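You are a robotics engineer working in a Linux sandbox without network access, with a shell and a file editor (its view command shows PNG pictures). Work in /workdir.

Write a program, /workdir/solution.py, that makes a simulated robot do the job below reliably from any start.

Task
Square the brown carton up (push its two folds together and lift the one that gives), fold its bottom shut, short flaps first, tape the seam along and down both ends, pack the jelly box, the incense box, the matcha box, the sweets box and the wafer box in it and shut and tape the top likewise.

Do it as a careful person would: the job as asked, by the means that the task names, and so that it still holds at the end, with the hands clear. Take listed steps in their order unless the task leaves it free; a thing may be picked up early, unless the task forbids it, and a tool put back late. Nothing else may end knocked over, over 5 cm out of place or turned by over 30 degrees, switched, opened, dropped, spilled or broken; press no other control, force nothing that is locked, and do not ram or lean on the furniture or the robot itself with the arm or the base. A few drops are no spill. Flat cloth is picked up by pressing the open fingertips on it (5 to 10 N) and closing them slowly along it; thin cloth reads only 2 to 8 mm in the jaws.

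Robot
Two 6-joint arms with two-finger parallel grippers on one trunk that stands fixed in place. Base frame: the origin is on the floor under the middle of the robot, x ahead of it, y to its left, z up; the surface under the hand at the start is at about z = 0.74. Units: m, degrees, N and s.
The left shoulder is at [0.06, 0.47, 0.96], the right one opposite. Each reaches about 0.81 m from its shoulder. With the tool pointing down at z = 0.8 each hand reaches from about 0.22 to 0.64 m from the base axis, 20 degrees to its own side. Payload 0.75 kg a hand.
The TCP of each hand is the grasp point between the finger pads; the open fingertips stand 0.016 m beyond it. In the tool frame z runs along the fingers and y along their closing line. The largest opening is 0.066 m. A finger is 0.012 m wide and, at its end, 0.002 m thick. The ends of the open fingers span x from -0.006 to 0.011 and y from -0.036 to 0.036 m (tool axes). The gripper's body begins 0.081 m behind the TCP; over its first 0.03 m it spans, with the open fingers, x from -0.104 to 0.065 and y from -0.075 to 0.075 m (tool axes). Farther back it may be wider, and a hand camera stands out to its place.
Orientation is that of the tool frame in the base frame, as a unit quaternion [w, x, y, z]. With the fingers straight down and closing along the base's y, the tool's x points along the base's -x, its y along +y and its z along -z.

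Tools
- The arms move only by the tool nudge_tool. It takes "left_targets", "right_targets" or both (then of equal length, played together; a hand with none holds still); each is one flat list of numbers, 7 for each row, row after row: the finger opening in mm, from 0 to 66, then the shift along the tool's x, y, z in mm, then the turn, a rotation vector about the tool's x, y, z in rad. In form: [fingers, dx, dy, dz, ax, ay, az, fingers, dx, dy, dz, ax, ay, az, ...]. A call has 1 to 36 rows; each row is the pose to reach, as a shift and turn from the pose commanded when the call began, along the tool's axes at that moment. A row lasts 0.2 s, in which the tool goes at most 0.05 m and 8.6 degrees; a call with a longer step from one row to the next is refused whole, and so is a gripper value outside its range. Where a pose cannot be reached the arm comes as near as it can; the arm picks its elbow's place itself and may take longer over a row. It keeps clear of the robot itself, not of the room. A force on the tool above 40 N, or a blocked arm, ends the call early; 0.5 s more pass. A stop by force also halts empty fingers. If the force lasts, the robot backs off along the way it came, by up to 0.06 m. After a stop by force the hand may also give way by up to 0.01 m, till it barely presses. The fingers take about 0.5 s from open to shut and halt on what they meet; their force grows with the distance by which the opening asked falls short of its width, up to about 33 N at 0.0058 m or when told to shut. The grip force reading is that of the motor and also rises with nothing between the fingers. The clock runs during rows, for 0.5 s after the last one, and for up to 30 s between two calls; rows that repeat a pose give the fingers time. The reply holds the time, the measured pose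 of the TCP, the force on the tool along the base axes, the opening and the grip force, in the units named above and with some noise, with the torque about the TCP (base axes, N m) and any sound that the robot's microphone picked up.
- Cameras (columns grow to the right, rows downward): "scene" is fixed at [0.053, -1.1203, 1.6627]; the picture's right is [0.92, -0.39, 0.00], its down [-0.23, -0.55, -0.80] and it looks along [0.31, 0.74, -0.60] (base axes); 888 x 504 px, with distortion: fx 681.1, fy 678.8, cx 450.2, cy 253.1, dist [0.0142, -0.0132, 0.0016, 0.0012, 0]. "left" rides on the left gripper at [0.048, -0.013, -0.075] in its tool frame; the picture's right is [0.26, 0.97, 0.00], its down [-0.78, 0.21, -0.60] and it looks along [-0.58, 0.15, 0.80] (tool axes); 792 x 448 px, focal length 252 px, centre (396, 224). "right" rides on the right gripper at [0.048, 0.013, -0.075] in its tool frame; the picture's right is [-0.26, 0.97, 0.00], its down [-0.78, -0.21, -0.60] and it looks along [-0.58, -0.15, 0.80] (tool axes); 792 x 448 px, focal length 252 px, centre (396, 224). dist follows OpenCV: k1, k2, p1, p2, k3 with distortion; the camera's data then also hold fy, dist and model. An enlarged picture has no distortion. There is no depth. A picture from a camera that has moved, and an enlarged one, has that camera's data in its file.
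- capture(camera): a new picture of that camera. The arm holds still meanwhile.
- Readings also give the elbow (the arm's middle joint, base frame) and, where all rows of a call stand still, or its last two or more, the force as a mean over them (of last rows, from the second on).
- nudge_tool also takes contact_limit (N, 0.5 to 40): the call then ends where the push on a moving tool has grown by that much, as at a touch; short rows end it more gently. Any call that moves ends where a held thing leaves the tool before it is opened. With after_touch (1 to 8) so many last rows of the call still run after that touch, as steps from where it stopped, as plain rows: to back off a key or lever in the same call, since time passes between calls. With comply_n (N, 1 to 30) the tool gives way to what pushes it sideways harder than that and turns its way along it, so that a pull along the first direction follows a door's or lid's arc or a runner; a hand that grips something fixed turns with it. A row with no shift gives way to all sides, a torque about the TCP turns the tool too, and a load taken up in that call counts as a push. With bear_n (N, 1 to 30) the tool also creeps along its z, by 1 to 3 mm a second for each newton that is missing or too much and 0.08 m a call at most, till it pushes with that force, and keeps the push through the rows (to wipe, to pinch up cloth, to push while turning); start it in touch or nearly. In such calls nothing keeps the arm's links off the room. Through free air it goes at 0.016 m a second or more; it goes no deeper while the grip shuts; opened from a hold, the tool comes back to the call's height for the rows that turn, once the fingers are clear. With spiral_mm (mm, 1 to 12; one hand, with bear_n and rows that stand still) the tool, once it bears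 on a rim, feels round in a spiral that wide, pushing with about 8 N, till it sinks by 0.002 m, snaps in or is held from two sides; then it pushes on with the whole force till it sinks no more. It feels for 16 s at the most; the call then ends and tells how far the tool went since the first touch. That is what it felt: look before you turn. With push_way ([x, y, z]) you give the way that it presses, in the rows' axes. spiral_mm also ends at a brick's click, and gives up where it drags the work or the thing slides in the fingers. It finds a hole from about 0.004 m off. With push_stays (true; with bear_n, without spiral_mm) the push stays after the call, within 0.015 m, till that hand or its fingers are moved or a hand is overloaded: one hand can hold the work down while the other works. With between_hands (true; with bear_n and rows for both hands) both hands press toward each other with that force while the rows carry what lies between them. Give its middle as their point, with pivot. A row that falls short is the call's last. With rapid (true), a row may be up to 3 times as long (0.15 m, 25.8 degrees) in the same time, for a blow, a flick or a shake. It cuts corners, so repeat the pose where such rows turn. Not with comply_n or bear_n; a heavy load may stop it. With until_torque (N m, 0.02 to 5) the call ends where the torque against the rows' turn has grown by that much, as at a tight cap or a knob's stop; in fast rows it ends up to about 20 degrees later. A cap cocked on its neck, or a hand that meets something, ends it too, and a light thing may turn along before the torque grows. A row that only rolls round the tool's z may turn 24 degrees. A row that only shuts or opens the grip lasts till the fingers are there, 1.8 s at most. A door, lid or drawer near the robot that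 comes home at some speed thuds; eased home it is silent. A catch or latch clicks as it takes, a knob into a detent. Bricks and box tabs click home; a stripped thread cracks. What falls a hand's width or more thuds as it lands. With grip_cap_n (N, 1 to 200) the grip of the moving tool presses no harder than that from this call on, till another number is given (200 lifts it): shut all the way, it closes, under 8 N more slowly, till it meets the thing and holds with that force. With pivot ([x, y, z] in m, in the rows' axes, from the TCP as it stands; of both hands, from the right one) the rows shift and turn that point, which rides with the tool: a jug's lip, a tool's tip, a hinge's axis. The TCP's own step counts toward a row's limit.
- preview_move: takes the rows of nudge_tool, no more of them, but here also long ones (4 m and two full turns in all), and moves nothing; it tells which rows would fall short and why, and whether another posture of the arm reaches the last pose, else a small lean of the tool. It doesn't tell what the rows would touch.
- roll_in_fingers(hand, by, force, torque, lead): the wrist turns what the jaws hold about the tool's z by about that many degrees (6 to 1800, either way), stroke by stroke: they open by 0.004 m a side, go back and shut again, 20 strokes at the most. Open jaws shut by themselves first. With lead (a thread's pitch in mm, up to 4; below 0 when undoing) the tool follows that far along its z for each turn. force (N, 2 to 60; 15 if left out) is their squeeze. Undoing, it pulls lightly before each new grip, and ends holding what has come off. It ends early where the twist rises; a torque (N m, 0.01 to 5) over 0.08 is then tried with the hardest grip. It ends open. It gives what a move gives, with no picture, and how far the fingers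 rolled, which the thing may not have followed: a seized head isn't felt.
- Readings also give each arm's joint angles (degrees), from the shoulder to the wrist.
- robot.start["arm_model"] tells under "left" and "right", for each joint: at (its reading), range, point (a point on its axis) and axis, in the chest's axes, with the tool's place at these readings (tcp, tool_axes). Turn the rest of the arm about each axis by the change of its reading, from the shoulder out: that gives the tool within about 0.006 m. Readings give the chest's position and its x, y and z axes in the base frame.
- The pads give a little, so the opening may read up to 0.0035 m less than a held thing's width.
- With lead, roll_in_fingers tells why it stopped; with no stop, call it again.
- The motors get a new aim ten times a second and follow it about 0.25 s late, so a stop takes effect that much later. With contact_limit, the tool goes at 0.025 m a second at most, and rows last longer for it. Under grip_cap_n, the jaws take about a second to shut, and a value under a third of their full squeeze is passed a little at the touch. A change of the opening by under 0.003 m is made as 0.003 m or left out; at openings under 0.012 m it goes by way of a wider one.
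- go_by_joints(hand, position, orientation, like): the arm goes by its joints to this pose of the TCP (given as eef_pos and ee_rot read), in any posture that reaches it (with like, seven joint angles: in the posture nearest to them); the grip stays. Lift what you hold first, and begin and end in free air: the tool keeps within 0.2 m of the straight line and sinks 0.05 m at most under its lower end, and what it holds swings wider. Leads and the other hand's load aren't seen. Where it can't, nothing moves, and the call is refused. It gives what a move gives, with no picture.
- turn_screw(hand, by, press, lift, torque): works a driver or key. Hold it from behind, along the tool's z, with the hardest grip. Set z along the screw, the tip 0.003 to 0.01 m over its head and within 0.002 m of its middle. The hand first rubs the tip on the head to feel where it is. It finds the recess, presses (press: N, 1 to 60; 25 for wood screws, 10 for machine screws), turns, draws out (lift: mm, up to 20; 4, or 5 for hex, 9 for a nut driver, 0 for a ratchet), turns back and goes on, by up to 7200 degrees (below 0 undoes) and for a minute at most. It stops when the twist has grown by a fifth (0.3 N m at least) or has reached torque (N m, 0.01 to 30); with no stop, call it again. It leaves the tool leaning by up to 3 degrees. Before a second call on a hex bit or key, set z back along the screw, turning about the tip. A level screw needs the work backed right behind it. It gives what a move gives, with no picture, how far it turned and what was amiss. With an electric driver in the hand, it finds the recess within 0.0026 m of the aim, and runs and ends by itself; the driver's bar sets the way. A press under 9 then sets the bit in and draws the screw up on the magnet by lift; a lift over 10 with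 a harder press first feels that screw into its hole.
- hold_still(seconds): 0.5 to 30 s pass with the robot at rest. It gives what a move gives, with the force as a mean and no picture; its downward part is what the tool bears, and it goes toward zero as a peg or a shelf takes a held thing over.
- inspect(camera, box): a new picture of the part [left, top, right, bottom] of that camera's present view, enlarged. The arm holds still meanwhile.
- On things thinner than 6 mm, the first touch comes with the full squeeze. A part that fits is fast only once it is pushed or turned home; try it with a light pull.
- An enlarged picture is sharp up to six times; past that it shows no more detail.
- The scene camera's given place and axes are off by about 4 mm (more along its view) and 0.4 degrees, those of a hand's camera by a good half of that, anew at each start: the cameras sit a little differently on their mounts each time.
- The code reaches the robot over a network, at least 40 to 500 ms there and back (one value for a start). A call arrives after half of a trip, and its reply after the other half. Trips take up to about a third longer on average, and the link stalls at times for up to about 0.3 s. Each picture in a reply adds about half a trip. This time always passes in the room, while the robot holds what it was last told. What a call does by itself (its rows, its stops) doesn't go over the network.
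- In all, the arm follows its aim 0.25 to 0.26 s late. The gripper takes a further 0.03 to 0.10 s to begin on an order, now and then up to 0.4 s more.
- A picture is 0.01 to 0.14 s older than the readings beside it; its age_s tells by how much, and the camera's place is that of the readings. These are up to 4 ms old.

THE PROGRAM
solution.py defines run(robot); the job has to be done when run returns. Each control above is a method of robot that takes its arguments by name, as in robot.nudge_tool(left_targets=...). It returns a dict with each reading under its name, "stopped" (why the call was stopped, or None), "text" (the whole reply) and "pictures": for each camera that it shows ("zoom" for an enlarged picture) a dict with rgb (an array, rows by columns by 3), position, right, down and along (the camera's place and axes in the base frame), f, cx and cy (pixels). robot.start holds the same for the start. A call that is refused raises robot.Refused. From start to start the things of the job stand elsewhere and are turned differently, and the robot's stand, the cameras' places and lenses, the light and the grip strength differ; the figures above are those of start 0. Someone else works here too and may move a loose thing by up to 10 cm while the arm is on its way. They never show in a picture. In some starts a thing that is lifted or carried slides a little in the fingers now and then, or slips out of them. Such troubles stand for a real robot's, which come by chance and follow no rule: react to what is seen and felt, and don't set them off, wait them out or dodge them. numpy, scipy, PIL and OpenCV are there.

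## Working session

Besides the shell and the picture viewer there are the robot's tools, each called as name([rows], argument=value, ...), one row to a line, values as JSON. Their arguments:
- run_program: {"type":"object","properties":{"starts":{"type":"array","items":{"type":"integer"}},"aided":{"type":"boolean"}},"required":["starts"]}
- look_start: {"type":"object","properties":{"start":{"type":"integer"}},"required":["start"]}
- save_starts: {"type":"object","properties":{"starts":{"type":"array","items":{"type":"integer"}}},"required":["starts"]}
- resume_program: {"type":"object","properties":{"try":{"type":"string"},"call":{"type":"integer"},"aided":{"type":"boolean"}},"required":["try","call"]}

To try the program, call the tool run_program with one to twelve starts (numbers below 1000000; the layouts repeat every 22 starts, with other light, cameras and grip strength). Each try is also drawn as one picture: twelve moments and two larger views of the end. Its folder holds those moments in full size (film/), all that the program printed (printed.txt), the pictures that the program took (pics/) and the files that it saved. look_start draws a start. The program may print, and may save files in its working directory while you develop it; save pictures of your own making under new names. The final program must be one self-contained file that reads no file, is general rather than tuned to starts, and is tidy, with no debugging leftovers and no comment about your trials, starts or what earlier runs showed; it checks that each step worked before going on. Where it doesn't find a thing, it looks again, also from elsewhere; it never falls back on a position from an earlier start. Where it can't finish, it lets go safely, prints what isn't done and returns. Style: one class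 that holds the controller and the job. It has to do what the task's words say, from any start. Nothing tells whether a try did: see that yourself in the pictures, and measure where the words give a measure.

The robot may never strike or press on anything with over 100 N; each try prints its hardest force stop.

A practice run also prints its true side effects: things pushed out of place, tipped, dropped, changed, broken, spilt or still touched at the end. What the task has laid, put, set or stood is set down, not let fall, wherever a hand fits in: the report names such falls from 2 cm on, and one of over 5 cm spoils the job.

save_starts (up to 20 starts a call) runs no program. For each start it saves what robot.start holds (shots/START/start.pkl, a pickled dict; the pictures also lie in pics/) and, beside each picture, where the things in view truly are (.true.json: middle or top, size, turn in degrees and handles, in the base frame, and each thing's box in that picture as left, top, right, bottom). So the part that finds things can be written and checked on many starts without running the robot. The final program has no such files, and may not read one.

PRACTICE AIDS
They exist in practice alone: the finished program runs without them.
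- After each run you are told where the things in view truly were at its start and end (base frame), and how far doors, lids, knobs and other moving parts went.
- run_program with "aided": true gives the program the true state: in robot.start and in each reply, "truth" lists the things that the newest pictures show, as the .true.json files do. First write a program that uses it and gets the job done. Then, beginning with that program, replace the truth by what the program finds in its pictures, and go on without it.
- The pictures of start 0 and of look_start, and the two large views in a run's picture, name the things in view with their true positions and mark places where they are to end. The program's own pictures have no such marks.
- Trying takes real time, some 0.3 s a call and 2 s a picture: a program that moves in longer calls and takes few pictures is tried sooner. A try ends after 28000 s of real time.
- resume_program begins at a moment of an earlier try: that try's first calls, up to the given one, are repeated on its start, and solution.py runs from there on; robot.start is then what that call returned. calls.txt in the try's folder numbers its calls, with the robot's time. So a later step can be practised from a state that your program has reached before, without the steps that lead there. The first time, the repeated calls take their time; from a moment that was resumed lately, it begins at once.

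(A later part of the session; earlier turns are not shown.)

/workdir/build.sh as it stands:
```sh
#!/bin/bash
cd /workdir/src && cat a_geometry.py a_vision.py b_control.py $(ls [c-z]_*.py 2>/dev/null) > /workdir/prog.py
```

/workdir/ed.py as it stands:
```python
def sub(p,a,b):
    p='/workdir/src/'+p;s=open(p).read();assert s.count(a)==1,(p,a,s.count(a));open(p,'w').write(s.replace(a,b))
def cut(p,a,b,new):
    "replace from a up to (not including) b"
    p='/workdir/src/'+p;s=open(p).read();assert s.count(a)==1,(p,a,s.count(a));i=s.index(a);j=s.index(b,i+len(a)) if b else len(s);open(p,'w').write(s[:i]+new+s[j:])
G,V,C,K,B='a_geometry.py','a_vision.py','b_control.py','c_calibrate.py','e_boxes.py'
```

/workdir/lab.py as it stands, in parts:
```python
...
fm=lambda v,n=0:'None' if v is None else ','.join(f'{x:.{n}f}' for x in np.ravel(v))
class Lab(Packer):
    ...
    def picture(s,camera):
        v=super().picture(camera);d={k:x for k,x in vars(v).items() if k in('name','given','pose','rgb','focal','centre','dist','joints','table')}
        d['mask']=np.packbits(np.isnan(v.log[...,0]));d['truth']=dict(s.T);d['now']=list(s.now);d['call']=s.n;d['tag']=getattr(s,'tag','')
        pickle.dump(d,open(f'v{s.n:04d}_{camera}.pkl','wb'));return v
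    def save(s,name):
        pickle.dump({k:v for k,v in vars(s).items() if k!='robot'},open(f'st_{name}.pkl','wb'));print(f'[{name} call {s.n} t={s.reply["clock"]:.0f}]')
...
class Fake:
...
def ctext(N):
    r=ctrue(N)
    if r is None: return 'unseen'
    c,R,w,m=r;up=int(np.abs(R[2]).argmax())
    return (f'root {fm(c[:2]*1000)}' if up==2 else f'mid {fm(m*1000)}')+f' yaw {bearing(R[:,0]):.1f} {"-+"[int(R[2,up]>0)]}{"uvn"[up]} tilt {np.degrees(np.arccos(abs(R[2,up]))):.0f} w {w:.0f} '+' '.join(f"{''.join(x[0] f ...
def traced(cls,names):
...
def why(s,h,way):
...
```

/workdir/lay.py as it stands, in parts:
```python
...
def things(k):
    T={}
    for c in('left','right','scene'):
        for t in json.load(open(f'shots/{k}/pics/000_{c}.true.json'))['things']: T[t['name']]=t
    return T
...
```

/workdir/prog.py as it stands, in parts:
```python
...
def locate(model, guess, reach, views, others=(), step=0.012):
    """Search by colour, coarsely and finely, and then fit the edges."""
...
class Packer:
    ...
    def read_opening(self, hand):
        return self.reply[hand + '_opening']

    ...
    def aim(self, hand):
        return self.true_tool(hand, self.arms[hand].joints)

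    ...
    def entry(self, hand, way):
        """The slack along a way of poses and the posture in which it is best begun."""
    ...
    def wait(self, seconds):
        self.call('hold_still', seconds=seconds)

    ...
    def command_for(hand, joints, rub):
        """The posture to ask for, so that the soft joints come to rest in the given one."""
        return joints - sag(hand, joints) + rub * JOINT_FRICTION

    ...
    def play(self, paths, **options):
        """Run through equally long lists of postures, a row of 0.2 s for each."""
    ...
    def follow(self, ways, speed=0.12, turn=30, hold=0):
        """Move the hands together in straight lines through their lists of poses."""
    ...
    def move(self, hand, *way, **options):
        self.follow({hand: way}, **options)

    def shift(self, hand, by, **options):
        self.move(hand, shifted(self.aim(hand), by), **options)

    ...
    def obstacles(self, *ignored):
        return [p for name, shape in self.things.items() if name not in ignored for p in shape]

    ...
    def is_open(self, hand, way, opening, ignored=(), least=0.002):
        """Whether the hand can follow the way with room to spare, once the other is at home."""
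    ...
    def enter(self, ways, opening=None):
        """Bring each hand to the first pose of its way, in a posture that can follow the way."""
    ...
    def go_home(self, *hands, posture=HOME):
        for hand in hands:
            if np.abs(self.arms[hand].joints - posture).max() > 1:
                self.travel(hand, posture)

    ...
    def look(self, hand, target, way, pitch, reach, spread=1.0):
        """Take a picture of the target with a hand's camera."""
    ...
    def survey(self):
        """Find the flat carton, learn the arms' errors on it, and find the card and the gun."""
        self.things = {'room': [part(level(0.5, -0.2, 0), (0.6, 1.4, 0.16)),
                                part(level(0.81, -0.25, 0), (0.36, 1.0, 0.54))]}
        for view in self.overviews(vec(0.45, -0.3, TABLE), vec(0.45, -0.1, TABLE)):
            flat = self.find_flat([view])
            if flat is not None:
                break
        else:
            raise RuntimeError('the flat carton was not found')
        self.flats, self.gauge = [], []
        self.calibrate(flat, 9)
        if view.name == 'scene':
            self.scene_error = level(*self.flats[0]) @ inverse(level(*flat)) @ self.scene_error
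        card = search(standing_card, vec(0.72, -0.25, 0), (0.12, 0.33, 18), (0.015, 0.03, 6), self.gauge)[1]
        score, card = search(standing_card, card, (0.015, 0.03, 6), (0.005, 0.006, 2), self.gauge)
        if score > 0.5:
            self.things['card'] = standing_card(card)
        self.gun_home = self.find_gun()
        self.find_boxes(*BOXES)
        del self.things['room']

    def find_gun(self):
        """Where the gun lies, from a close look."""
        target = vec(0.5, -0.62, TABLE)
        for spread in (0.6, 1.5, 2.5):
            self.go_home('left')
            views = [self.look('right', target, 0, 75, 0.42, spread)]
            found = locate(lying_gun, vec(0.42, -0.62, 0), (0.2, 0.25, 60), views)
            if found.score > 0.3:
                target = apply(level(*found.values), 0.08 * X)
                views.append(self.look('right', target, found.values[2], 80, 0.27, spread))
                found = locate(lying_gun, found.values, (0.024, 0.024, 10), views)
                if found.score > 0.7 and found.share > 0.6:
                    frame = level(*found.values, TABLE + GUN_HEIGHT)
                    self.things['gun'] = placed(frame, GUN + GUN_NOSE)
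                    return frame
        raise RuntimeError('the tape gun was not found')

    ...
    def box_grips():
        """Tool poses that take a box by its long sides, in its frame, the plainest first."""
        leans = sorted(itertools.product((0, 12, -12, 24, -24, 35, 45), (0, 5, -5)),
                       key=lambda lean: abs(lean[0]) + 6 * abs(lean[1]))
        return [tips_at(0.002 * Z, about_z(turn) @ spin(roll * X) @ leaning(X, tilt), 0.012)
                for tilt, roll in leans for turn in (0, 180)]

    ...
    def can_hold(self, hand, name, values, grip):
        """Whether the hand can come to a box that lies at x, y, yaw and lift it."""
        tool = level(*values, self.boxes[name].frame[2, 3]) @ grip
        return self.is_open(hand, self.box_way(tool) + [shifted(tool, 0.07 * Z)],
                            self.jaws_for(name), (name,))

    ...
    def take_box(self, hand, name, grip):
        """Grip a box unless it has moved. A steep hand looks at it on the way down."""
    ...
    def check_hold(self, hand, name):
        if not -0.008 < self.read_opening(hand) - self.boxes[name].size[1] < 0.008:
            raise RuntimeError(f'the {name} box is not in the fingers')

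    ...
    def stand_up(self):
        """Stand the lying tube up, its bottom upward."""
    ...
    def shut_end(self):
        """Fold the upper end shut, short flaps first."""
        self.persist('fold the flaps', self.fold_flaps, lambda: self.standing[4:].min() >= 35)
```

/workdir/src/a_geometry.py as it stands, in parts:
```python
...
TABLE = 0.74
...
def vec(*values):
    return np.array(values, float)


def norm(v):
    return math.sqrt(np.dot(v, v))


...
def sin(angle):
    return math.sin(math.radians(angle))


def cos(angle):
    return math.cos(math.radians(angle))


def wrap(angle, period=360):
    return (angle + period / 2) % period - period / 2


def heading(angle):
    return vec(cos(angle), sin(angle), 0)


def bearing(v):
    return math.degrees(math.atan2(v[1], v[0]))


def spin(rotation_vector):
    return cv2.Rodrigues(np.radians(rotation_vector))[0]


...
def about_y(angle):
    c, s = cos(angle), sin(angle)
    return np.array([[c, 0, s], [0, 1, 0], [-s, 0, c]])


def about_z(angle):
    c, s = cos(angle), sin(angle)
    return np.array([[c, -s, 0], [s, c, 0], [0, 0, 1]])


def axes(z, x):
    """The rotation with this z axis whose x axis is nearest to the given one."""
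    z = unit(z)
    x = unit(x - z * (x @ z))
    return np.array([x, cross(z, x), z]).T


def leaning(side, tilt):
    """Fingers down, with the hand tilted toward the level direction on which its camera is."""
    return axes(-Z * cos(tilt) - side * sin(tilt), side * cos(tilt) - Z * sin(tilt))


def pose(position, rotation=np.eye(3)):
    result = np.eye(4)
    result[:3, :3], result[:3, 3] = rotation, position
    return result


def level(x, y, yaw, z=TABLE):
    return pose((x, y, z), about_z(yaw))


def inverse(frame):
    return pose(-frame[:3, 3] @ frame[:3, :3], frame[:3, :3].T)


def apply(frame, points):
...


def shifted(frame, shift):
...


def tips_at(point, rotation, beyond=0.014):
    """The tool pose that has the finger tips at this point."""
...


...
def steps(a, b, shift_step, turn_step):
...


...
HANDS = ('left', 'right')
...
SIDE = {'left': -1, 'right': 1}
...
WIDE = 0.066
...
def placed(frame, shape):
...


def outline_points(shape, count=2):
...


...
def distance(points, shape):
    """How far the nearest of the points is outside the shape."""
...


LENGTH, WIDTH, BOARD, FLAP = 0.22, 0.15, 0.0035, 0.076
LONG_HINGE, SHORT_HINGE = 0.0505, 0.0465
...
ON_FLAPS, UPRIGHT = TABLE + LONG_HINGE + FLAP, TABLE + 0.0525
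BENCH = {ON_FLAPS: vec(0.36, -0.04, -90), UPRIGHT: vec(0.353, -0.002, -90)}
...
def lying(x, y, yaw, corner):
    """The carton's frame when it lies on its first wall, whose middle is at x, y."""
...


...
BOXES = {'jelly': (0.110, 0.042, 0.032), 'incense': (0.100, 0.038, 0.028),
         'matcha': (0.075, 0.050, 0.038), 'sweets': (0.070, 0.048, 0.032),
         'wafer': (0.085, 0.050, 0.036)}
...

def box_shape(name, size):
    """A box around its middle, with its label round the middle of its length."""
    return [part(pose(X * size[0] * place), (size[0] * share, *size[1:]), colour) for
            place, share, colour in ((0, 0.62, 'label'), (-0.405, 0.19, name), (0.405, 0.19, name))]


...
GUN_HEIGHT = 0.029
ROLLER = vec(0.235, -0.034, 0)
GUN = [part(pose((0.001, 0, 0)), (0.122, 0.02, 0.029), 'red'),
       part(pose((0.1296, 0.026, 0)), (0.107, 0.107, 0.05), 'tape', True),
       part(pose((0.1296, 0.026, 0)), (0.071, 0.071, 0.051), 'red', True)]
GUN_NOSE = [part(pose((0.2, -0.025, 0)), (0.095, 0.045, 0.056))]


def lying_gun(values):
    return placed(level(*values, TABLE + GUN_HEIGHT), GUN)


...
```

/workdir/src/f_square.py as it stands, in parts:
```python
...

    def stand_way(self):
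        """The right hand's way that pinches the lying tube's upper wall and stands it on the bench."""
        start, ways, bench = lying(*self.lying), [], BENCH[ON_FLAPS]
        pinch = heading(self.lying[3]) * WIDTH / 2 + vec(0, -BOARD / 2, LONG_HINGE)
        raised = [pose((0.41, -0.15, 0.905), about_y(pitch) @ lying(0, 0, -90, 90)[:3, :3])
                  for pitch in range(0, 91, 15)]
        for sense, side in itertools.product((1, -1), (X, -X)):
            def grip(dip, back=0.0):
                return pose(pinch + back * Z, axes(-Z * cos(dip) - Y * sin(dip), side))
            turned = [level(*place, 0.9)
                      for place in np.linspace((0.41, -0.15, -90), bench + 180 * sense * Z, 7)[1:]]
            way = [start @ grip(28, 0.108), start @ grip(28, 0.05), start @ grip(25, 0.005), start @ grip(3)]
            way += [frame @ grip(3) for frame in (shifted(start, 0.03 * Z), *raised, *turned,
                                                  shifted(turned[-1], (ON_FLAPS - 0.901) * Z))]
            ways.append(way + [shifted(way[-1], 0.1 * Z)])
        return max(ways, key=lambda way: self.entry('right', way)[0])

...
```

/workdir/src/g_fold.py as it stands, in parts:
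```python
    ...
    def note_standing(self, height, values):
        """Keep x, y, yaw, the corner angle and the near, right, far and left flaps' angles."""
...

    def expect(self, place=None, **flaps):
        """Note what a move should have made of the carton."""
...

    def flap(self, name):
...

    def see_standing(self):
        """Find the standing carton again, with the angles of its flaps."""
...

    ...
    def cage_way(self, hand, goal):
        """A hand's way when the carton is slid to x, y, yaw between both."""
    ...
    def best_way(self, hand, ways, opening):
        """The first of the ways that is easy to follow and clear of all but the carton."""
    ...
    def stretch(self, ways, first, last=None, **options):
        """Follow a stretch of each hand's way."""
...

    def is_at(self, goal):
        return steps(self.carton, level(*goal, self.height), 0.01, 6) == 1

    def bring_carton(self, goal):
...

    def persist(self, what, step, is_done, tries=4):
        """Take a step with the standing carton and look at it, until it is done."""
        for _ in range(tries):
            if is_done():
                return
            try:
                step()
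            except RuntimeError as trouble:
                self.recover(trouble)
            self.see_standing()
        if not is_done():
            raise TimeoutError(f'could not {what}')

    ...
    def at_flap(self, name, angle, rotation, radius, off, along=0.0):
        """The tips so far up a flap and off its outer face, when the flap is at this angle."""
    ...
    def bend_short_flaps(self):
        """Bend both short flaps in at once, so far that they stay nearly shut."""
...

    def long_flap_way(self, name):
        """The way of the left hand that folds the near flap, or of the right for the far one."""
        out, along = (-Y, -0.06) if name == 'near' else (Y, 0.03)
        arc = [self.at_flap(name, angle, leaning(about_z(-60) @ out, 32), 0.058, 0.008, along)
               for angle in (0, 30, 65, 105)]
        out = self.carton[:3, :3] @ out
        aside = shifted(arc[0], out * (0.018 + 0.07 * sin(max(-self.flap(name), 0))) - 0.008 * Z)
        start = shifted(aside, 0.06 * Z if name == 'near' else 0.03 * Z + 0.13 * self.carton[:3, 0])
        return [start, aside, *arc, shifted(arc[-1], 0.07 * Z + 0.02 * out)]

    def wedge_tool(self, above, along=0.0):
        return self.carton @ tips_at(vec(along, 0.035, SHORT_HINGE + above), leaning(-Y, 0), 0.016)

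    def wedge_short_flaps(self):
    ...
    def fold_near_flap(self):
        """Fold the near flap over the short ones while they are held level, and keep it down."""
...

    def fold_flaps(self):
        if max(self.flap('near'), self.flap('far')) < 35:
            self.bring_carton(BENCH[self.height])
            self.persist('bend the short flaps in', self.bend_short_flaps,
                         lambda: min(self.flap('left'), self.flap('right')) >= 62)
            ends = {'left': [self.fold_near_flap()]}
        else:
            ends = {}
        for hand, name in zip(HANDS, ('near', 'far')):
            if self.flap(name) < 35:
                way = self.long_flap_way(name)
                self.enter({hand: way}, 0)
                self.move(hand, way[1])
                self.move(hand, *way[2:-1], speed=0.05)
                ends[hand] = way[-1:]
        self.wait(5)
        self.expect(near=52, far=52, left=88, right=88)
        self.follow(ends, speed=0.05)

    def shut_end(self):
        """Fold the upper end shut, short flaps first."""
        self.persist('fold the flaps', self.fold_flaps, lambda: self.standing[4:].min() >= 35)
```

```bash
cd /workdir && python - <<'E'
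from ed import *
H='g_fold.py'
cut(H,"    def long_flap_way(","    def wedge_tool",'''    def long_flap_way(self, name):
        """The way of the left hand that folds the near flap, or of the right for the far one."""
        hand, out, along = ('left', -Y, -0.06) if name == 'near' else ('right', Y, 0.03)
        away, ways = self.carton[:3, :3] @ out, []
        for turn, tilt in ((-60, 32), (-70, 32), (-50, 32), (-60, 26), (-45, 26)):
            arc = [self.at_flap(name, angle, leaning(about_z(turn) @ out, tilt), 0.058, 0.008, along)
                   for angle in (0, 30, 65, 105)]
            aside = shifted(arc[0], away * (0.018 + 0.07 * sin(max(-self.flap(name), 0))) - 0.008 * Z)
            start = shifted(aside, 0.06 * Z if name == 'near' else 0.03 * Z + 0.13 * self.carton[:3, 0])
            ways.append([start, aside, *arc, shifted(arc[-1], 0.07 * Z + 0.02 * away)])
        return self.best_way(hand, ways, 0)

''')
sub(G,"GUN_NOSE =","""GUN_GRIP = pose((0.035, 0, -0.004), axes(X * cos(44) - Z * sin(44), Z))
GUN_IN_HAND = pose((-0.012, -0.001, -0.03), about_y(39) @ axes(X, Z))
GUN_NOSE =""")
sub(G,"def lying_gun(values):",'''# Where the roller is sent, in mm along the seam and above it, and how far the gun's nose dips.
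TAPE_PATH = {
    'approach': ((150, 35, 75), (135, -50, 85)),
    'first end': ((125, -50, 85), (95, -50, 85), (95, -40, 85), (97, -25, 85), (100, -5, 85),
                  (108, 11, 85), (90, 9, 80), (30, 9, 72)),
    'seam': ((-40, 9, 58), (-105, 9, 42)),
    'second end': ((-105, 1, 18), (-118, -3, 18), (-126, -3, 18), (-124, 1, 18), (-120, 5, 18),
                   (-116, 7, 18), (-112, 9, 18), (-108, 10, 18), (-104, 10, 18), (-102, 5, 18),
                   (-102, -5, 18), (-102, -15, 18), (-103, -35, 18), (-107, -43, 18)),
    'cut': ((-107, -43, 36), (-107, -43, 46)),
    'leave': ((-155, -45, 45), (-175, -40, 42), (-175, 50, 45), (-100, 125, 45))}


def lying_gun(values):''')
E
cat > src/h_tape.py <<'E'

    # ------------------------------------------------------------ taping

    def take_gun(self):
        """Grip the gun's handle so that its rear comes to bear on the palm, and lift it."""
        self.go_home('left')
        for height in (0.13, 0.13, 0.05, 0.05, 0.05):
            before, tool = self.gun_home, self.gun_home @ GUN_GRIP
            if norm(self.aim('right')[:3, 3] - tool[:3, 3]) > 0.15:
                self.enter({'right': [shifted(tool, 0.13 * Z), tool]}, WIDE)
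            self.move('right', shifted(tool, height * Z))
            if not self.spot_gun([self.picture('right')], 0.024, 10):
                self.find_gun()
            elif height < 0.1 and steps(before, self.gun_home, 0.006, 3) == 1:
                break
        else:
            raise RuntimeError('the tape gun does not lie still')
        self.move('right', self.gun_home @ GUN_GRIP, speed=0.08, hold=1)
        self.grip('right', 0, grip_cap_n=200)
        self.wait(1)
        self.check_gun()
        del self.things['gun']
        self.note_held_gun(GUN_IN_HAND)
        self.shift('right', 0.08 * Z, speed=0.06)
        self.shift('right', 0.1 * Z)
        self.check_gun()

    def note_held_gun(self, in_hand):
        self.gun_in_hand = in_hand
        self.arms['right'].load = placed(in_hand, GUN + GUN_NOSE)

    def check_gun(self):
        if not 0.012 < self.read_opening('right') < 0.028:
            raise RuntimeError('the tape gun is not in the fingers')

    def put_gun_back(self):
        tool = self.gun_home @ inverse(self.gun_in_hand)
        self.enter({'right': [shifted(tool, 0.12 * Z), tool]})
        self.move('right', shifted(tool, 0.03 * Z))
        self.move('right', shifted(tool, 0.002 * Z), speed=0.05, hold=1)
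        self.arms['right'].load = []
        self.things['gun'] = placed(self.gun_home, GUN + GUN_NOSE)
        self.grip('right', 0.05)
        self.shift('right', 0.12 * Z - 0.03 * tool[:3, 2])

    def tape_way(self, carton, *stages):
        """The right hand's poses for these stages of the roller's path."""
        grip = pose(-ROLLER) @ inverse(self.gun_in_hand)
        return [carton @ pose(vec(along, 0, above) / 1000 + (LONG_HINGE + BOARD) * Z,
                              about_y(dip) @ axes(-Y, X)) @ grip
                for stage in stages for along, above, dip in TAPE_PATH[stage]]

    @staticmethod
    def holding_way(carton):
        """The left hand's way: astride of the seam to keep it shut, then beside it."""
        top = LONG_HINGE + BOARD
        astride = [tips_at(vec(-0.05, 0, top + above), leaning(-X, 35)) for above in (0.07, -0.012, 0.04)]
        beside = [tips_at(vec(-0.04, 0.056, top + above), leaning(heading(131), 40))
                  for above in (0.03, -0.012)]
        return [carton @ tool for tool in astride + beside] + [
            carton @ shifted(beside[0], 0.06 * Z + 0.05 * heading(131))]

    def taping_place(self):
        """A place for the carton at which both hands can follow their ways."""
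        def ease(place):
            carton = level(*place, self.height)
            way = self.tape_way(carton, *TAPE_PATH)
            least, joints = self.entry('right', way)
            if joints is None:
                return -9
            gun = outline_points([p for tool in way for p in placed(tool @ self.gun_in_hand, GUN + GUN_NOSE)])
            return min(least, self.entry('left', self.holding_way(carton))[0],
                       distance(gun, self.obstacles('carton')) * 500, 8)
        return max((vec(x, y, yaw) for yaw in (-40, -32) for x in (0.385, 0.405)
                    for y in (-0.14, -0.12, -0.17)), key=ease)

    def lay_tape(self):
        """Run the gun up one end, along the seam and down the other end, and cut the tape."""
        self.take_gun()
        holding = self.holding_way(self.carton)
        self.enter({'right': self.tape_way(self.carton, *TAPE_PATH)})
        self.see_held_gun()
        self.enter({'left': holding}, WIDE)
        self.move('left', holding[1], speed=0.05)
        self.move('right', *self.tape_way(self.carton, 'approach'))
        self.move('right', *self.tape_way(self.carton, 'first end'), speed=0.03, turn=12)
        self.move('left', holding[2])
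        self.arms['left'].opening = 0
        self.move('left', *holding[3:5], speed=0.08)
        self.move('right', *self.tape_way(self.carton, 'seam', 'second end', 'cut'), speed=0.03, turn=12)
        self.move('right', *self.tape_way(self.carton, 'leave'), speed=0.06, turn=20)
        self.expect(near=90, far=90, left=90, right=90)
        self.move('left', holding[5])
        self.put_gun_back()

    def see_held_gun(self):
        gun = self.aim('right') @ self.gun_in_hand
        self.look('left', apply(gun, GUN[1].pose[:3, 3]), -45, 40, 0.35)

    def tape_end(self):
        self.gun_in_hand = GUN_IN_HAND
        self.bring_carton(self.taping_place())
        self.lay_tape()
        self.see_standing()
E
cat > src/i_pack.py <<'E'

    # ------------------------------------------------------------ turning over and packing

    @staticmethod
    def at_end(hand, tilt, press):
        """Open fingers against the hand's own end wall, around a point on the carton's axis."""
        out = SIDE[hand] * X
        rotation = leaning(-out, -tilt)
        return tips_at(out * (0.1145 - press) - 0.003 * rotation[:, 0], rotation, 0.016)

    def turning_way(self, hand, place, roll):
        """A hand's way when the carton is lifted by its ends and rolled over about its length."""
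        def at(height, turned, tilt, press=0.01):
            return level(*place, height) @ pose((0, 0, 0), spin(turned * X)) @ self.at_end(hand, tilt, press)
        first, last = at(0.832, 0, 79, -0.02), at(0.829, roll, 98, -0.02)
        return [shifted(first, 0.1 * Z), first, at(0.832, 0, 79), at(0.872, 0, 85),
                *(at(0.955, turned, 90) for turned in np.linspace(0, roll, 7)),
                at(0.869, roll, 98), at(0.829, roll, 98), last, shifted(last, 0.14 * Z)]

    def turn_over(self):
        """Roll the carton from its open flaps onto its taped bottom."""
        places = [vec(x, y, -90) for y in (-0.09, -0.11, -0.13, -0.15) for x in (0.37, 0.39)]
        self.bring_carton(next((place for place in places if all(
            self.is_open(hand, self.turning_way(hand, place, -180), WIDE, ['carton']) for hand in HANDS)),
            places[-1]))
        ways = {hand: self.turning_way(hand, self.standing[:3], -180) for hand in HANDS}
        self.enter(ways, WIDE)
        self.stretch(ways, 1, 2)
        self.stretch(ways, 2, 3, speed=0.04)
        self.stretch(ways, 3, 13, speed=0.06, turn=35)
        self.note_standing(UPRIGHT, vec(*self.standing[:3], 90, 0, 0, 0, 0))
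        self.stretch(ways, 13, 14, speed=0.04)
        self.stretch(ways, 14)
        self.see_standing()

    def splay_long_flaps(self):
        """Bend both long flaps outward at once, to make room for a hand between them."""
        ways = {}
        for hand, name in zip(HANDS, ('far', 'near')):
            rotation = leaning(-SIDE[hand] * X, -35)
            arc = [self.at_flap(name, angle, rotation, 0.055, -0.008, -SIDE[hand] * 0.01)
                   for angle in (18, 0, -25, -50, -75, -40, -10)]
            ways[hand] = [shifted(arc[0], 0.06 * Z), *arc,
                          shifted(arc[-1], 0.08 * Z + 0.06 * SIDE[hand] * self.carton[:3, 0])]
        self.enter(ways, 0)
        self.stretch(ways, 1, 6, speed=0.05)
        self.wait(3)
        self.expect(near=-30, far=-30)
        self.stretch(ways, 6, speed=0.08)

    def over_floor(self, along, above):
        """The left hand upright in the carton, its tips so far along it and above its floor."""
        return self.carton @ tips_at(vec(along, -0.008, above - SHORT_HINGE + 0.0015), leaning(-Y, 0))

    def pack_box(self, name, along, lift, pushed):
        """Stand a box across the carton, on its floor or lifted onto others, and push it along."""
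        size = self.boxes[name].size
        grips = [shifted(grip, (size[2] / 2 - 0.014) * Z) for grip in self.box_grips()[:2]]
        grip = next((grip for grip in grips if self.can_hold('left', name, self.boxes[name].values, grip)), None)
        if grip is None:
            raise RuntimeError(f'the {name} box cannot be gripped from above')
        if not self.take_box('left', name, grip):
            return
        self.shift('left', 0.06 * Z, speed=0.1)
        rest = lift + size[2] - 0.014
        way = [self.over_floor(-0.02, 0.212), self.over_floor(min(along, 0.005), 0.11),
               self.over_floor(along, rest + 0.045), self.over_floor(along, rest + 0.004)]
        self.enter({'left': way})
        self.check_hold('left', name)
        self.picture('left')
        self.move('left', *way[1:3], speed=0.08)
        self.move('left', way[3], speed=0.04, hold=1)
        self.arms['left'].load = []
        self.grip('left', min(size[1] + 0.009, WIDE), grip_cap_n=200)
        self.move('left', way[2], speed=0.06)
        if pushed:
            side = np.sign(pushed)
            self.arms['left'].opening = 0
            behind = along - side * (size[1] / 2 + 0.018)
            self.move('left', self.over_floor(behind, rest + 0.045), hold=2)
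            self.move('left', self.over_floor(behind, rest), speed=0.06)
            face = pushed - side * (size[1] / 2 + 0.008)
            reach = side * min(abs(face), 0.022)
            self.move('left', self.over_floor(reach, rest), speed=0.04)
            for opening in np.arange(0.014, 2 * abs(face - reach) + 0.003, 0.012):
                self.grip('left', min(opening, WIDE))
            self.grip('left', min(2 * abs(face - reach), WIDE))
            self.move('left', self.over_floor(reach - side * 0.004, rest + 0.045), speed=0.06)
        self.move('left', *way[1::-1])
        self.grip('left', WIDE)
        self.picture('left')

    def pack(self):
        self.bring_carton(BENCH[UPRIGHT])
        self.persist('splay the long flaps', self.splay_long_flaps,
                     lambda: max(self.flap('near'), self.flap('far')) < -20)
        for name, along, lift, pushed in PACKING:
            self.pack_box(name, along, lift, pushed)
E
python - <<'E'
from ed import *
sub(G,"def box_shape(",'''# For each box, where along the carton it is set down, on what height, and where it is pushed to.
PACKING = (('wafer', -0.028, 0, -0.085), ('matcha', 0.028, 0, 0.085), ('jelly', 0.022, 0, 0.039),
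           ('sweets', -0.021, 0, 0), ('incense', 0.008, 0.032, 0))


def box_shape(''')
cut(K,"    def find_gun(self):","",'''    def spot_gun(self, views, reach, turn, least=0.35):
        """Note where the views show the gun near its last place, and tell whether they do."""
        guess = vec(*self.gun_home[:2, 3], bearing(self.gun_home[:, 0]))
        found = locate(lying_gun, guess, (reach, reach, turn), views)
        if found.score < least * len(views) or found.share < 0.55:
            return False
        self.gun_home = level(*found.values, TABLE + GUN_HEIGHT)
        self.things['gun'] = placed(self.gun_home, GUN + GUN_NOSE)
        return True

    def find_gun(self):
        """Find where the gun lies, from afar and then from close by."""
        self.go_home('left')
        for spread in (0.6, 1.5, 2.5):
            self.gun_home = level(0.42, -0.62, 0)
            views = [self.look('right', vec(0.5, -0.62, TABLE), 0, 75, 0.42, spread)]
            if self.spot_gun(views, 0.25, 60, 0.3):
                views.append(self.look('right', apply(self.gun_home, 0.08 * X),
                                       bearing(self.gun_home[:, 0]), 80, 0.27, spread))
                if self.spot_gun(views, 0.024, 10):
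                    return
        raise RuntimeError('the tape gun was not found')
''')
sub(K,"        self.gun_home = self.find_gun()\n","        self.find_gun()\n")
E
./build.sh; cat > t.py <<'E'
from lab import *
s=Lab(Fake(0),'068:square');f=s.robot
print(GUN_GRIP,GUN_IN_HAND)
for h in HANDS: f.q[h]=s.command_for(h,s.arms[h].joints,s.arms[h].rub)
s.gun_in_hand=GUN_IN_HAND
for H in(ON_FLAPS,UPRIGHT):
  s.note_standing(H,vec(*BENCH[H],90,52,88,52,88))
  for yaw in(-48,-40,-32,-24):
    print(yaw,[f"{s.entry('right',s.tape_way(level(x,y,yaw,H),*TAPE_PATH))[0]:.0f}/{s.entry('left',s.holding_way(level(x,y,yaw,H)))[0]:.0f}" for x in(.365,.385,.405) for y in(-.1,-.14,-.18)])
  print(s.taping_place())
  why(s,'right',s.tape_way(level(.385,-.14,-40,H),*TAPE_PATH))
s.note_standing(ON_FLAPS,vec(*BENCH[H],90,90,90,90,90))
for y in(-.09,-.11,-.13,-.15): print(y,[(round(s.entry(h,w)[0]),s.is_open(h,w,WIDE,['carton'])) for x in(.37,.39) for h in HANDS for w in[s.turning_way(h,vec(x,y,-90),-180)]])
s.note_standing(UPRIGHT,vec(*BENCH[UPRIGHT],90,0,0,0,0));s.splay_long_flaps()
why(s,'left',[s.over_floor(-.02,.212),s.over_floor(.005,.11),s.over_floor(.028,.07),s.over_floor(.028,.02)])
E
python t.py | cut -c1-300
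```

```text
[[ 0.6947  0.      0.7193  0.035 ]
 [ 0.     -1.      0.      0.    ]
 [ 0.7193  0.     -0.6947 -0.004 ]
 [ 0.      0.      0.      1.    ]] [[ 0.6293  0.      0.7771 -0.012 ]
 [ 0.     -1.      0.     -0.001 ]
 [ 0.7771  0.     -0.6293 -0.03  ]
 [ 0.      0.      0.      1.    ]]
-48 ['-1/35', '-1/31', '12/12', '-1/34', '-1/28', '13/5', '-1/31', '-1/24', '14/-7']
-40 ['-1/35', '18/28', '28/1', '-1/36', '19/25', '31/-1', '-1/36', '20/21', '33/-1']
-32 ['22/31', '33/21', '33/-1', '23/34', '35/17', '35/-1', '23/33', '35/12', '35/-1']
-24 ['35/25', '35/8', '35/-1', '35/27', '35/2', '35/-1', '29/26', '35/-1', '35/-1']
[  0.385  -0.14  -40.   ]
right 52 61 60 57 59 62 59 55 59 61 59 42 29 27 25 26 27 28 28 29 30 30 29 28 27 25 41 49 42 36 19 20
right -2(29,2,77,-177,-59,153) 13 12 9 9 8 8 8 -1(34,0,84,-176,-56,159) JUMP 61 59 42 29 27 25 26 27 28 28 29 30 30 29 28 27 25 41 49 42 36 19 20
-48 ['-1/20', '-1/20', '-1/18', '-1/25', '-1/22', '-1/15', '-1/25', '-1/19', '-1/10']
-40 ['-1/15', '-1/15', '-1/15', '-1/23', '-1/23', '-1/15', '-1/27', '-1/23', '-1/10']
-32 ['-1/15', '-1/15', '-1/9', '-1/17', '-1/17', '-1/2', '-1/25', '-1/20', '-1/-1']
-24 ['-1/14', '-1/15', '-1/-1', '-1/14', '-1/15', '-1/-1', '-1/20', '-1/15', '-1/-1']
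[  0.385  -0.14  -40.   ]
right 57 50 49 46 47 50 53 56 52 48 52 45 20 18 18 20 21 22 23 23 24 22 17 12 2(98,50,71,-73,90,42) -2(99,52,70,-73,91,42) 36 45 38 32 37 40
right -2(29,2,93,-177,-45,153) 18 17 13 12 12 11 11 -1(34,0,98,-176,-42,158) JUMP 48 52 45 20 18 18 20 21 22 23 23 24 22 17 12 2(98,50,71,-73,90,42) -2(99,52,70,-73,91,42) 36 45 38 32 37 40
-0.09 [(19, False), (10, True), (22, False), (13, True)]
-0.11 [(21, False), (9, True), (22, False), (13, True)]
-0.13 [(22, False), (9, True), (21, False), (13, True)]
-0.15 [(21, True), (9, True), (20, True), (13, True)]
left 24 24 16 12
left -3(57,38,49,-178,-95,-121) -3(59,46,53,-178,-82,-119) -3(60,54,46,-178,-81,-118) -3(60,58,48,-178,-75,-118)
```

```bash
cd /workdir && python - <<'E'
from ed import *
sub(G,"(-103, -35, 18), (-107, -43, 18))","(-103, -35, 23), (-107, -43, 28))")
s=open('lab.py').read()
s+='''
def gtrue(s):
    "true gun in the right hand: H (mm), theta, a"
    g=s.now.get('red tape gun')
    if not g: return 'gun unseen'
    B=inverse(s.tool('right'));H=apply(B,vec(*g['handles'][0]));v=apply(B,vec(*g['centre']))-H
    return f"H {fm(H*1000)} th {np.degrees(np.arctan2(v[0],v[2])):.1f} a {np.degrees(np.arcsin(abs(v[1])/norm(v)))-10:.1f} o {s.read_opening('right')*1000:.1f}"
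def btrue(s,n):
    t=s.now.get(n+' box')
    return f"{n} {fm(apply(inverse(s.carton),vec(*t['centre']))*1000)} yaw {wrap(t['yaw']-s.standing[2]-90,180):.0f} tilt {t['tilt']}" if t else n+' unseen'
traced(Lab,{'see_held_gun':lambda s,r,*a:gtrue(s),'take_gun':lambda s,r,*a:gtrue(s),'pack_box':lambda s,r,n,*a:'; '.join(btrue(s,k) for k in BOXES if k not in s.things or k==n)+' | '+ctext(s.now),
 'wedge_short_flaps':lambda s,r,*a:ctext(s.now)})
Lab.quiet=True
'''
open('lab.py','w').write(s)
E
./build.sh; cat > solution.py <<'E'
import sys;sys.path.insert(0,'/workdir')
from lab import *
def run(robot):
    s=Lab(robot,'068:square');s.cheat=1
    try:
        s.stand_up();s.see_standing();s.save('stand');s.shut_end();s.save('shut');s.tape_end();s.save('taped');s.turn_over();s.save('over');s.pack();s.save('packed')
    except (RuntimeError,TimeoutError) as e: print('FAILED',e)
E
```

```text
(no output)
```

resume_program(try="068_start0", call=203, aided=true)

```text
start 0: the program ran to its end; ended at 700 s after 60 calls; force stops 0; side effects: none; picture: runs/070_start0/film.png
truly, at the start (base frame, m): brown carton middle [0.373, -0.259, 0.742], turned -17.0 degrees; jelly box middle [0.39, 0.201, 0.756], turned -97.0 degrees; brown carton inside top [0.36, -0.301, 0.818], turned -17.0 degrees; incense box middle [0.49, 0.07, 0.754], turned -10.0 degrees; matcha box middle [0.4, -0.028, 0.759], turned 94.0 degrees; sweets box middle [0.314, 0.076, 0.756], turned -152.0 degrees; wafer box middle [0.543, 0.2, 0.758], turned -148.0 degrees; brown carton front bottom flap middle [0.347, -0.344, 0.742], turned to 0.0 degrees (shut 90.0, open 0.0); brown carton left bottom flap middle [0.315, -0.33, 0.748], turned to 0.0 degrees (shut 90.0, open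 0.0); brown carton back bottom flap middle [0.491, -0.386, 0.751], turned to 0.0 degrees (shut 90.0, open 0.0); brown carton left wall middle [0.339, -0.249, 0.748], turned to 2.0 degrees (shut 90.0, open 0.0); brown carton back wall middle [0.516, -0.301, 0.751], turned to 178.0 degrees (shut 90.0, open 0.0); brown carton right bottom flap middle [0.526, -0.393, 0.744], turned to -0.0 degrees (shut 90.0, open 0.0); red tape gun middle [0.445, -0.561, 0.769], turned 0.0 degrees; brown carton left top flap middle [0.363, -0.167, 0.748], turned to 0.0 degrees (shut 90.0, open 0.0); brown carton front top flap middle [0.398, -0.173, 0.742], turned to 0.0 degrees (shut 90.0, open 0.0)
truly, at the end (base frame, m): brown carton middle [0.463, 0.007, 0.866], turned 156.0 degrees; jelly box middle [0.367, 0.215, 0.756], turned -89.0 degrees; brown carton inside top [0.432, -0.063, 0.911], turned 156.0 degrees; incense box middle [0.505, 0.208, 0.754], turned 90.0 degrees; matcha box middle [0.437, 0.204, 0.759], turned -90.0 degrees; sweets box middle [0.301, 0.208, 0.756], turned -90.0 degrees; wafer box middle [0.573, 0.207, 0.758], turned -90.0 degrees; brown carton right bottom flap middle [0.3, 0.006, 0.951], turned to 0.9 degrees (shut 90.0, open 0.0); brown carton back bottom flap middle [0.34, -0.085, 0.955], turned to -0.8 degrees (shut 90.0, open 0.0); brown carton right wall middle [0.3, 0.007, 0.866], turned to 59.7 degrees (shut 90.0, open 0.0); brown carton front bottom flap middle [0.463, 0.008, 0.955], turned to -0.8 degrees (shut 90.0, open 0.0); brown carton back wall middle [0.34, -0.085, 0.866], turned to 120.3 degrees (shut 90.0, open 0.0); brown carton left bottom flap middle [0.503, -0.083, 0.951], turned to 1.3 degrees (shut 90.0, open 0.0); brown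 carton right top flap middle [0.3, 0.007, 0.782], turned to 0.0 degrees (shut 90.0, open 0.0); brown carton left wall middle [0.504, -0.084, 0.866], turned to 59.7 degrees (shut 90.0, open 0.0); brown carton back top flap middle [0.34, -0.085, 0.778], turned to -0.1 degrees (shut 90.0, open 0.0)
truly, parts that move: brown carton front bottom flap turns from 90 (shut) to 0 (open) degrees: 0 at the start, -0.8 to 0.4 on the way, -0.8 at the end; brown carton left bottom flap turns from 90 (shut) to 0 (open) degrees: 0 at the start, 0 to 1.4 on the way, 1.3 at the end; brown carton back bottom flap turns from 90 (shut) to 0 (open) degrees: 0 at the start, -0.8 to 1.5 on the way, -0.8 at the end; brown carton left wall turns from 90 (shut) to 0 (open) degrees: 2 at the start, 2 to 135 on the way, 59.7 at the end; brown carton back wall turns from 90 (shut) to 0 (open) degrees: 178 at the start, 45 to 178 on the way, 120.3 at the end; brown carton right bottom flap turns from 90 (shut) to 0 (open) degrees: -0 at the start, -0 to 1.4 on the way, 0.9 at the end; brown carton left top flap turns from 90 (shut) to 0 (open) degrees: 0 at the start, 0 to 0 on the way, 0 at the end; brown carton front top flap turns from 90 (shut) to 0 (open) degrees: 0 at the start, 0 to 1.7 on the way, 1.7 at the end
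#217 true 372,-40,-90,88,-1,0,0,0 err -1,2,0,-0,2,0,-0,0
[stand call 217 t=598]
#235 true 366,-41,-86,79,-1,0,0,0 err -2,2,0,-0,1,-2,-1,-2
#245 true 402,-39,-24,60,-1,1,-1,1 err -13,-2,-59,16,-2,64,15,70
Trouble: the way from [ 0.535 -0.097  1.037] is out of reach for the right hand
#251 true 402,-39,-24,60,-1,1,-1,1 err -2,2,0,0,-0,-1,-0,3
Trouble: the way from [ 0.535 -0.097  1.037] is out of reach for the right hand
#257 true 402,-39,-24,60,-1,1,-1,1 err -2,2,0,0,-0,0,-1,3
Trouble: the way from [ 0.535 -0.097  1.037] is out of reach for the right hand
#263 true 402,-39,-24,60,-1,1,-1,1 err -2,2,0,0,0,-3,-1,3
FAILED could not bend the short flaps in
```

```bash
cd /workdir
python - <<'E'
from ed import *
F='f_square.py';H='g_fold.py'
cut(F,"    def stand_way(self):","",'''    @staticmethod
    def at_wall(corner, side, dip, back=0.0):
        """In the carton's frame, the fingers at the upper hinge of the third wall."""
        return pose(heading(corner) * WIDTH / 2 + vec(0, BOARD / 2, LONG_HINGE + back),
                    axes(-Z * cos(dip) - Y * sin(dip), side))

    def bench_way(self, place, turn, side):
        """The way that carries the hanging tube from x, y, yaw to the bench and leaves it there."""
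        goal = vec(BENCH[ON_FLAPS][0] - 0.01, BENCH[ON_FLAPS][1], place[2] + turn)
        frames = [level(*stop, 0.9) for stop in np.linspace(place, goal, 7)]
        frames += [level(*goal, ON_FLAPS - 0.001), level(*goal, ON_FLAPS + 0.1)]
        return [frame @ self.at_wall(90, side, 3) for frame in frames]

    def carry_tube(self, ways, pinched):
        """Follow the easiest way with the right hand, pinching the wall at the given pose of it."""
        way = max(ways, key=lambda way: self.entry('right', way)[0])
        self.go_home('left')
        self.enter({'right': way}, WIDE)
        self.move('right', *way[1:pinched + 1], speed=0.08)
        if not 0.001 < self.grip('right', 0) < 0.008:
            raise RuntimeError('the wall of the carton is not in the fingers')
        self.move('right', *way[pinched + 1:-2], speed=0.09)
        self.move('right', way[-2], speed=0.05)
        self.grip('right', 0.03)
        self.move('right', way[-1])
        self.note_standing(ON_FLAPS, vec(*BENCH[ON_FLAPS], 90, 0, 0, 0, 0))

    def stand_up(self):
        """Stand the lying tube up, its bottom upward."""
        start, corner = lying(*self.lying), self.lying[3]
        raised = [shifted(start, 0.03 * Z)] + [
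            pose((0.41, -0.15, 0.9), about_y(pitch) @ axes(-X, -Y)) for pitch in range(0, 90, 15)]
        self.carry_tube([
            [start @ self.at_wall(corner, side, *stop) for stop in ((28, 0.108), (28, 0.05), (25, 0.005), (3, 0))]
            + [frame @ self.at_wall(corner, side, 3) for frame in raised]
            + self.bench_way(vec(0.41, -0.15, -90), turn, side)
            for turn in (180, -180) for side in (X, -X)], 3)

    def reset_tube(self):
        """Lift the standing tube by a long wall, so that it springs square, and set it on the bench."""
        ways = []
        for place, side in itertools.product((self.standing[:3], self.standing[:3] + 180 * Z), (X, -X)):
            ways.append([level(*place, ON_FLAPS) @ self.at_wall(self.standing[3], side, 0, back)
                         for back in (0.11, 0)] + self.bench_way(place, wrap(90 - place[2]), side))
        self.carry_tube(ways, 1)
''')
cut(H,"    def is_at(self","    def persist(",'''    def is_at(self, goal, within=0.01):
        return steps(self.carton, level(*goal, self.height), within, 6) == 1

    def slide_carton(self, goal):
        ways = {hand: self.cage_way(hand, goal) for hand in HANDS}
        self.enter(ways, WIDE)
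        self.stretch(ways, 1, 2)
        self.stretch(ways, 2, 3, speed=0.05)
        self.stretch(ways, 3, 8, speed=0.06, turn=15)
        self.expect(goal)
        self.stretch(ways, 8)

    def bring_carton(self, goal):
        self.persist('slide the carton', functools.partial(self.slide_carton, goal), lambda: self.is_at(goal))

''')
cut(H,"    def fold_flaps(self):","        for hand, name in zip(HANDS, ('near'",'''    def fold_flaps(self):
        ends = {}
        if max(self.flap('near'), self.flap('far')) < 35:
            if self.height == UPRIGHT:
                self.bring_carton(BENCH[UPRIGHT])
            else:
                self.persist('stand the carton square', self.reset_tube, lambda: (
                    self.is_at(BENCH[ON_FLAPS], 0.017) and abs(self.standing[3] - 90) < 5))
            if min(self.flap('left'), self.flap('right')) < 62:
                return self.bend_short_flaps()
            ends['left'] = [self.fold_near_flap()]
''')
sub(H,"        self.follow(ends, speed=0.05)\n","        return self.follow(ends, speed=0.05)\n")
sub(H,"lambda: self.standing[4:].min() >= 35)","lambda: self.standing[4:].min() >= 35, 8)")
E
./build.sh; cat > solution.py <<'E'
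import sys;sys.path.insert(0,'/workdir')
from lab import *
def run(robot):
    s=Lab(robot,'070:stand');s.cheat=1
    try:
        s.slide_carton(vec(.39,-.07,-60));s.see_standing()
        s.shut_end();s.save('shut');s.tape_end();s.save('taped');s.turn_over();s.save('over');s.pack();s.save('packed')
    except (RuntimeError,TimeoutError) as e: print('FAILED',e)
E
```

```text
(no output)
```

resume_program(try="070_start0", call=217, aided=true)

```text
start 0: the program ran to its end; ended at 798 s after 70 calls; force stops 0; side effects: none; picture: runs/071_start0/film.png
truly, at the start (base frame, m): brown carton middle [0.373, -0.259, 0.742], turned -17.0 degrees; jelly box middle [0.39, 0.201, 0.756], turned -97.0 degrees; brown carton inside top [0.36, -0.301, 0.818], turned -17.0 degrees; incense box middle [0.49, 0.07, 0.754], turned -10.0 degrees; matcha box middle [0.4, -0.028, 0.759], turned 94.0 degrees; sweets box middle [0.314, 0.076, 0.756], turned -152.0 degrees; wafer box middle [0.543, 0.2, 0.758], turned -148.0 degrees; brown carton front bottom flap middle [0.347, -0.344, 0.742], turned to 0.0 degrees (shut 90.0, open 0.0); brown carton left bottom flap middle [0.315, -0.33, 0.748], turned to 0.0 degrees (shut 90.0, open 0.0); brown carton back bottom flap middle [0.491, -0.386, 0.751], turned to 0.0 degrees (shut 90.0, open 0.0); brown carton left wall middle [0.339, -0.249, 0.748], turned to 2.0 degrees (shut 90.0, open 0.0); brown carton back wall middle [0.516, -0.301, 0.751], turned to 178.0 degrees (shut 90.0, open 0.0); brown carton right bottom flap middle [0.526, -0.393, 0.744], turned to -0.0 degrees (shut 90.0, open 0.0); red tape gun middle [0.445, -0.561, 0.769], turned 0.0 degrees; brown carton left top flap middle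 [0.363, -0.167, 0.748], turned to 0.0 degrees (shut 90.0, open 0.0); brown carton front top flap middle [0.398, -0.173, 0.742], turned to 0.0 degrees (shut 90.0, open 0.0)
truly, at the end (base frame, m): brown carton middle [0.435, -0.073, 0.866], turned 90.0 degrees; jelly box middle [0.367, 0.215, 0.756], turned -89.0 degrees; brown carton inside top [0.358, -0.072, 0.911], turned 90.0 degrees; incense box middle [0.505, 0.208, 0.754], turned 90.0 degrees; matcha box middle [0.437, 0.204, 0.759], turned -90.0 degrees; sweets box middle [0.301, 0.208, 0.756], turned -90.0 degrees; wafer box middle [0.573, 0.207, 0.758], turned -90.0 degrees; brown carton back bottom flap middle [0.284, -0.04, 0.955], turned to -1.4 degrees (shut 90.0, open 0.0); brown carton left bottom flap middle [0.359, -0.168, 0.951], turned to 0.0 degrees (shut 90.0, open 0.0); brown carton right bottom flap middle [0.361, 0.055, 0.951], turned to 0.0 degrees (shut 90.0, open 0.0); brown carton back wall middle [0.285, -0.04, 0.866], turned to 102.2 degrees (shut 90.0, open 0.0); brown carton front bottom flap middle [0.435, -0.073, 0.955], turned to 0.3 degrees (shut 90.0, open 0.0); brown carton right wall middle [0.361, 0.055, 0.866], turned to 77.8 degrees (shut 90.0, open 0.0); brown carton left wall middle [0.359, -0.168, 0.866], turned to 77.8 degrees (shut 90.0, open 0.0); brown carton back top flap middle [0.284, -0.04, 0.778], turned to -0.4 degrees (shut 90.0, open 0.0); brown carton right top flap middle [0.361, 0.055, 0.782], turned to 0.0 degrees (shut 90.0, open 0.0)
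truly, parts that move: brown carton front bottom flap turns from 90 (shut) to 0 (open) degrees: 0 at the start, 0 to 0.4 on the way, 0.3 at the end; brown carton left bottom flap turns from 90 (shut) to 0 (open) degrees: 0 at the start, 0 to 0 on the way, 0 at the end; brown carton back bottom flap turns from 90 (shut) to 0 (open) degrees: 0 at the start, -3.1 to 1.5 on the way, -1.4 at the end; brown carton left wall turns from 90 (shut) to 0 (open) degrees: 2 at the start, 2 to 89.2 on the way, 77.8 at the end; brown carton back wall turns from 90 (shut) to 0 (open) degrees: 178 at the start, 90.8 to 178 on the way, 102.2 at the end; brown carton right bottom flap turns from 90 (shut) to 0 (open) degrees: -0 at the start, -0 to -0 on the way, 0 at the end; brown carton left top flap turns from 90 (shut) to 0 (open) degrees: 0 at the start, 0 to 0 on the way, 0 at the end; brown carton front top flap turns from 90 (shut) to 0 (open) degrees: 0 at the start, 0 to 1.3 on the way, 1.3 at the end
#235 true 390,-69,-60,76,-1,0,0,0 err -2,1,0,0,2,-2,-1,0
#247 true 362,-56,-90,77,-1,0,0,0 err -2,2,0,0,1,1,-0,-0
#261 true 359,-56,-90,77,-1,0,0,0 err -2,2,0,0,1,2,-0,-2
#273 true 361,-57,-90,78,-1,0,0,0 err -2,2,0,-0,2,1,-0,-2
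#287 true 360,-56,-90,78,-1,0,0,0 err -2,3,0,0,2,1,-0,-2
FAILED could not stand the carton square
```

```bash
cd /workdir
python - <<'E'
from ed import *
F='f_square.py';H='g_fold.py'
cut(F,"    @staticmethod\n    def at_wall(","",'''    def stand_way(self):
        """The right hand's way that pinches the lying tube's upper wall and stands it on the bench."""
        start, ways = lying(*self.lying), []
        pinch = heading(self.lying[3]) * WIDTH / 2 + vec(0, BOARD / 2, LONG_HINGE)
        for turn, side in itertools.product((180, -180), (X, -X)):
            grips = [pose(pinch + back * Z, axes(-Z * cos(dip) - Y * sin(dip), side))
                     for dip, back in ((28, 0.108), (28, 0.05), (25, 0.005), (3, 0))]
            goal = BENCH[ON_FLAPS] + (-0.01, 0, turn)
            frames = [shifted(start, 0.03 * Z)]
            frames += [pose((0.41, -0.15, 0.9), about_y(pitch) @ axes(-X, -Y)) for pitch in range(0, 90, 15)]
            frames += [level(*place, 0.9) for place in np.linspace((0.41, -0.15, -90), goal, 7)]
            frames += [level(*goal, ON_FLAPS - 0.001), level(*goal, ON_FLAPS + 0.1)]
            ways.append([start @ grip for grip in grips] + [frame @ grips[-1] for frame in frames])
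        return max(ways, key=lambda way: self.entry('right', way)[0])

    def pinch_card(self, *hands):
        for hand in hands:
            self.arms[hand].opening = 0
        self.play({hand: [self.arms[hand].joints] * 4 for hand in hands})
        if not all(0.001 < self.read_opening(hand) < 0.008 for hand in hands):
            raise RuntimeError('the carton is not in the fingers')

    def stand_up(self):
        """Stand the lying tube up, its bottom upward."""
        way = self.stand_way()
        self.go_home('left')
        self.enter({'right': way}, WIDE)
        self.move('right', *way[1:4], speed=0.08)
        self.pinch_card('right')
        self.move('right', *way[4:-2], speed=0.09)
        self.move('right', way[-2], speed=0.05)
        self.grip('right', 0.03)
        self.move('right', way[-1])
        self.note_standing(ON_FLAPS, vec(*BENCH[ON_FLAPS], 90, 0, 0, 0, 0))
''')
sub(H,"""    def bring_carton(self, goal):""",'''    def true_up(self):
        """Pinch both short flaps of the open tube and bring it, square, to the bench."""
        goal, ways = vec(*BENCH[ON_FLAPS], 92), {}
        for hand in HANDS:
            options, slope = [], self.flap(hand)
            for facing, tilt in itertools.product((0, 180), (0, 15)):
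                def pinch(x, y, yaw, corner, back=0.0):
                    wall = level(x, y, yaw, ON_FLAPS) @ pose(
                        SIDE[hand] * X * (LENGTH + BOARD) / 2 + SHORT_HINGE * Z, about_z(corner - 90))
                    return (wall @ pose((0, 0, 0), about_y(-SIDE[hand] * slope) @ spin(tilt * X))
                            @ pose((0.035 + back) * Z, leaning(heading(facing - 90), 0)))
                options.append([pinch(*self.standing[:4], 0.08),
                                *(pinch(*stop) for stop in np.linspace(self.standing[:4], goal, 5)),
                                pinch(*goal, 0.08)])
            ways[hand] = self.best_way(hand, options, 0.04)
        self.enter(ways, 0.04)
        self.stretch(ways, 1, 2, speed=0.08)
        self.pinch_card(*HANDS)
        self.stretch(ways, 2, 6, speed=0.05, turn=15, hold=2)
        self.note_standing(ON_FLAPS, vec(*goal, *self.standing[4:]))
        for hand in HANDS:
            self.grip(hand, 0.03)
        self.stretch(ways, 6)

    def bring_carton(self, goal):''')
sub(H,"self.reset_tube, lambda: (","self.true_up, lambda: (")
sub(H,"abs(self.standing[3] - 90) < 5))","abs(self.standing[3] - 90) < 3.5))")
sub(H,"""        self.enter(ways, 0)
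        self.stretch(ways, 1, 2)
        self.stretch(ways, 2, 8, speed=0.07)""","""        self.enter(ways, 0.05)
        self.stretch(ways, 1, 2)
        self.stretch(ways, 2, 8, speed=0.07)""")
E
./build.sh; cat > solution.py <<'E'
import sys;sys.path.insert(0,'/workdir')
from lab import *
def run(robot):
    s=Lab(robot,'070:stand');s.cheat=1
    try:
        s.slide_carton(vec(.39,-.07,-60));s.see_standing()
        s.shut_end();s.save('shut');s.tape_end();s.save('taped');s.turn_over();s.save('over');s.pack();s.save('packed')
    except (RuntimeError,TimeoutError) as e: print('FAILED',e)
E
```

```text
(no output)
```

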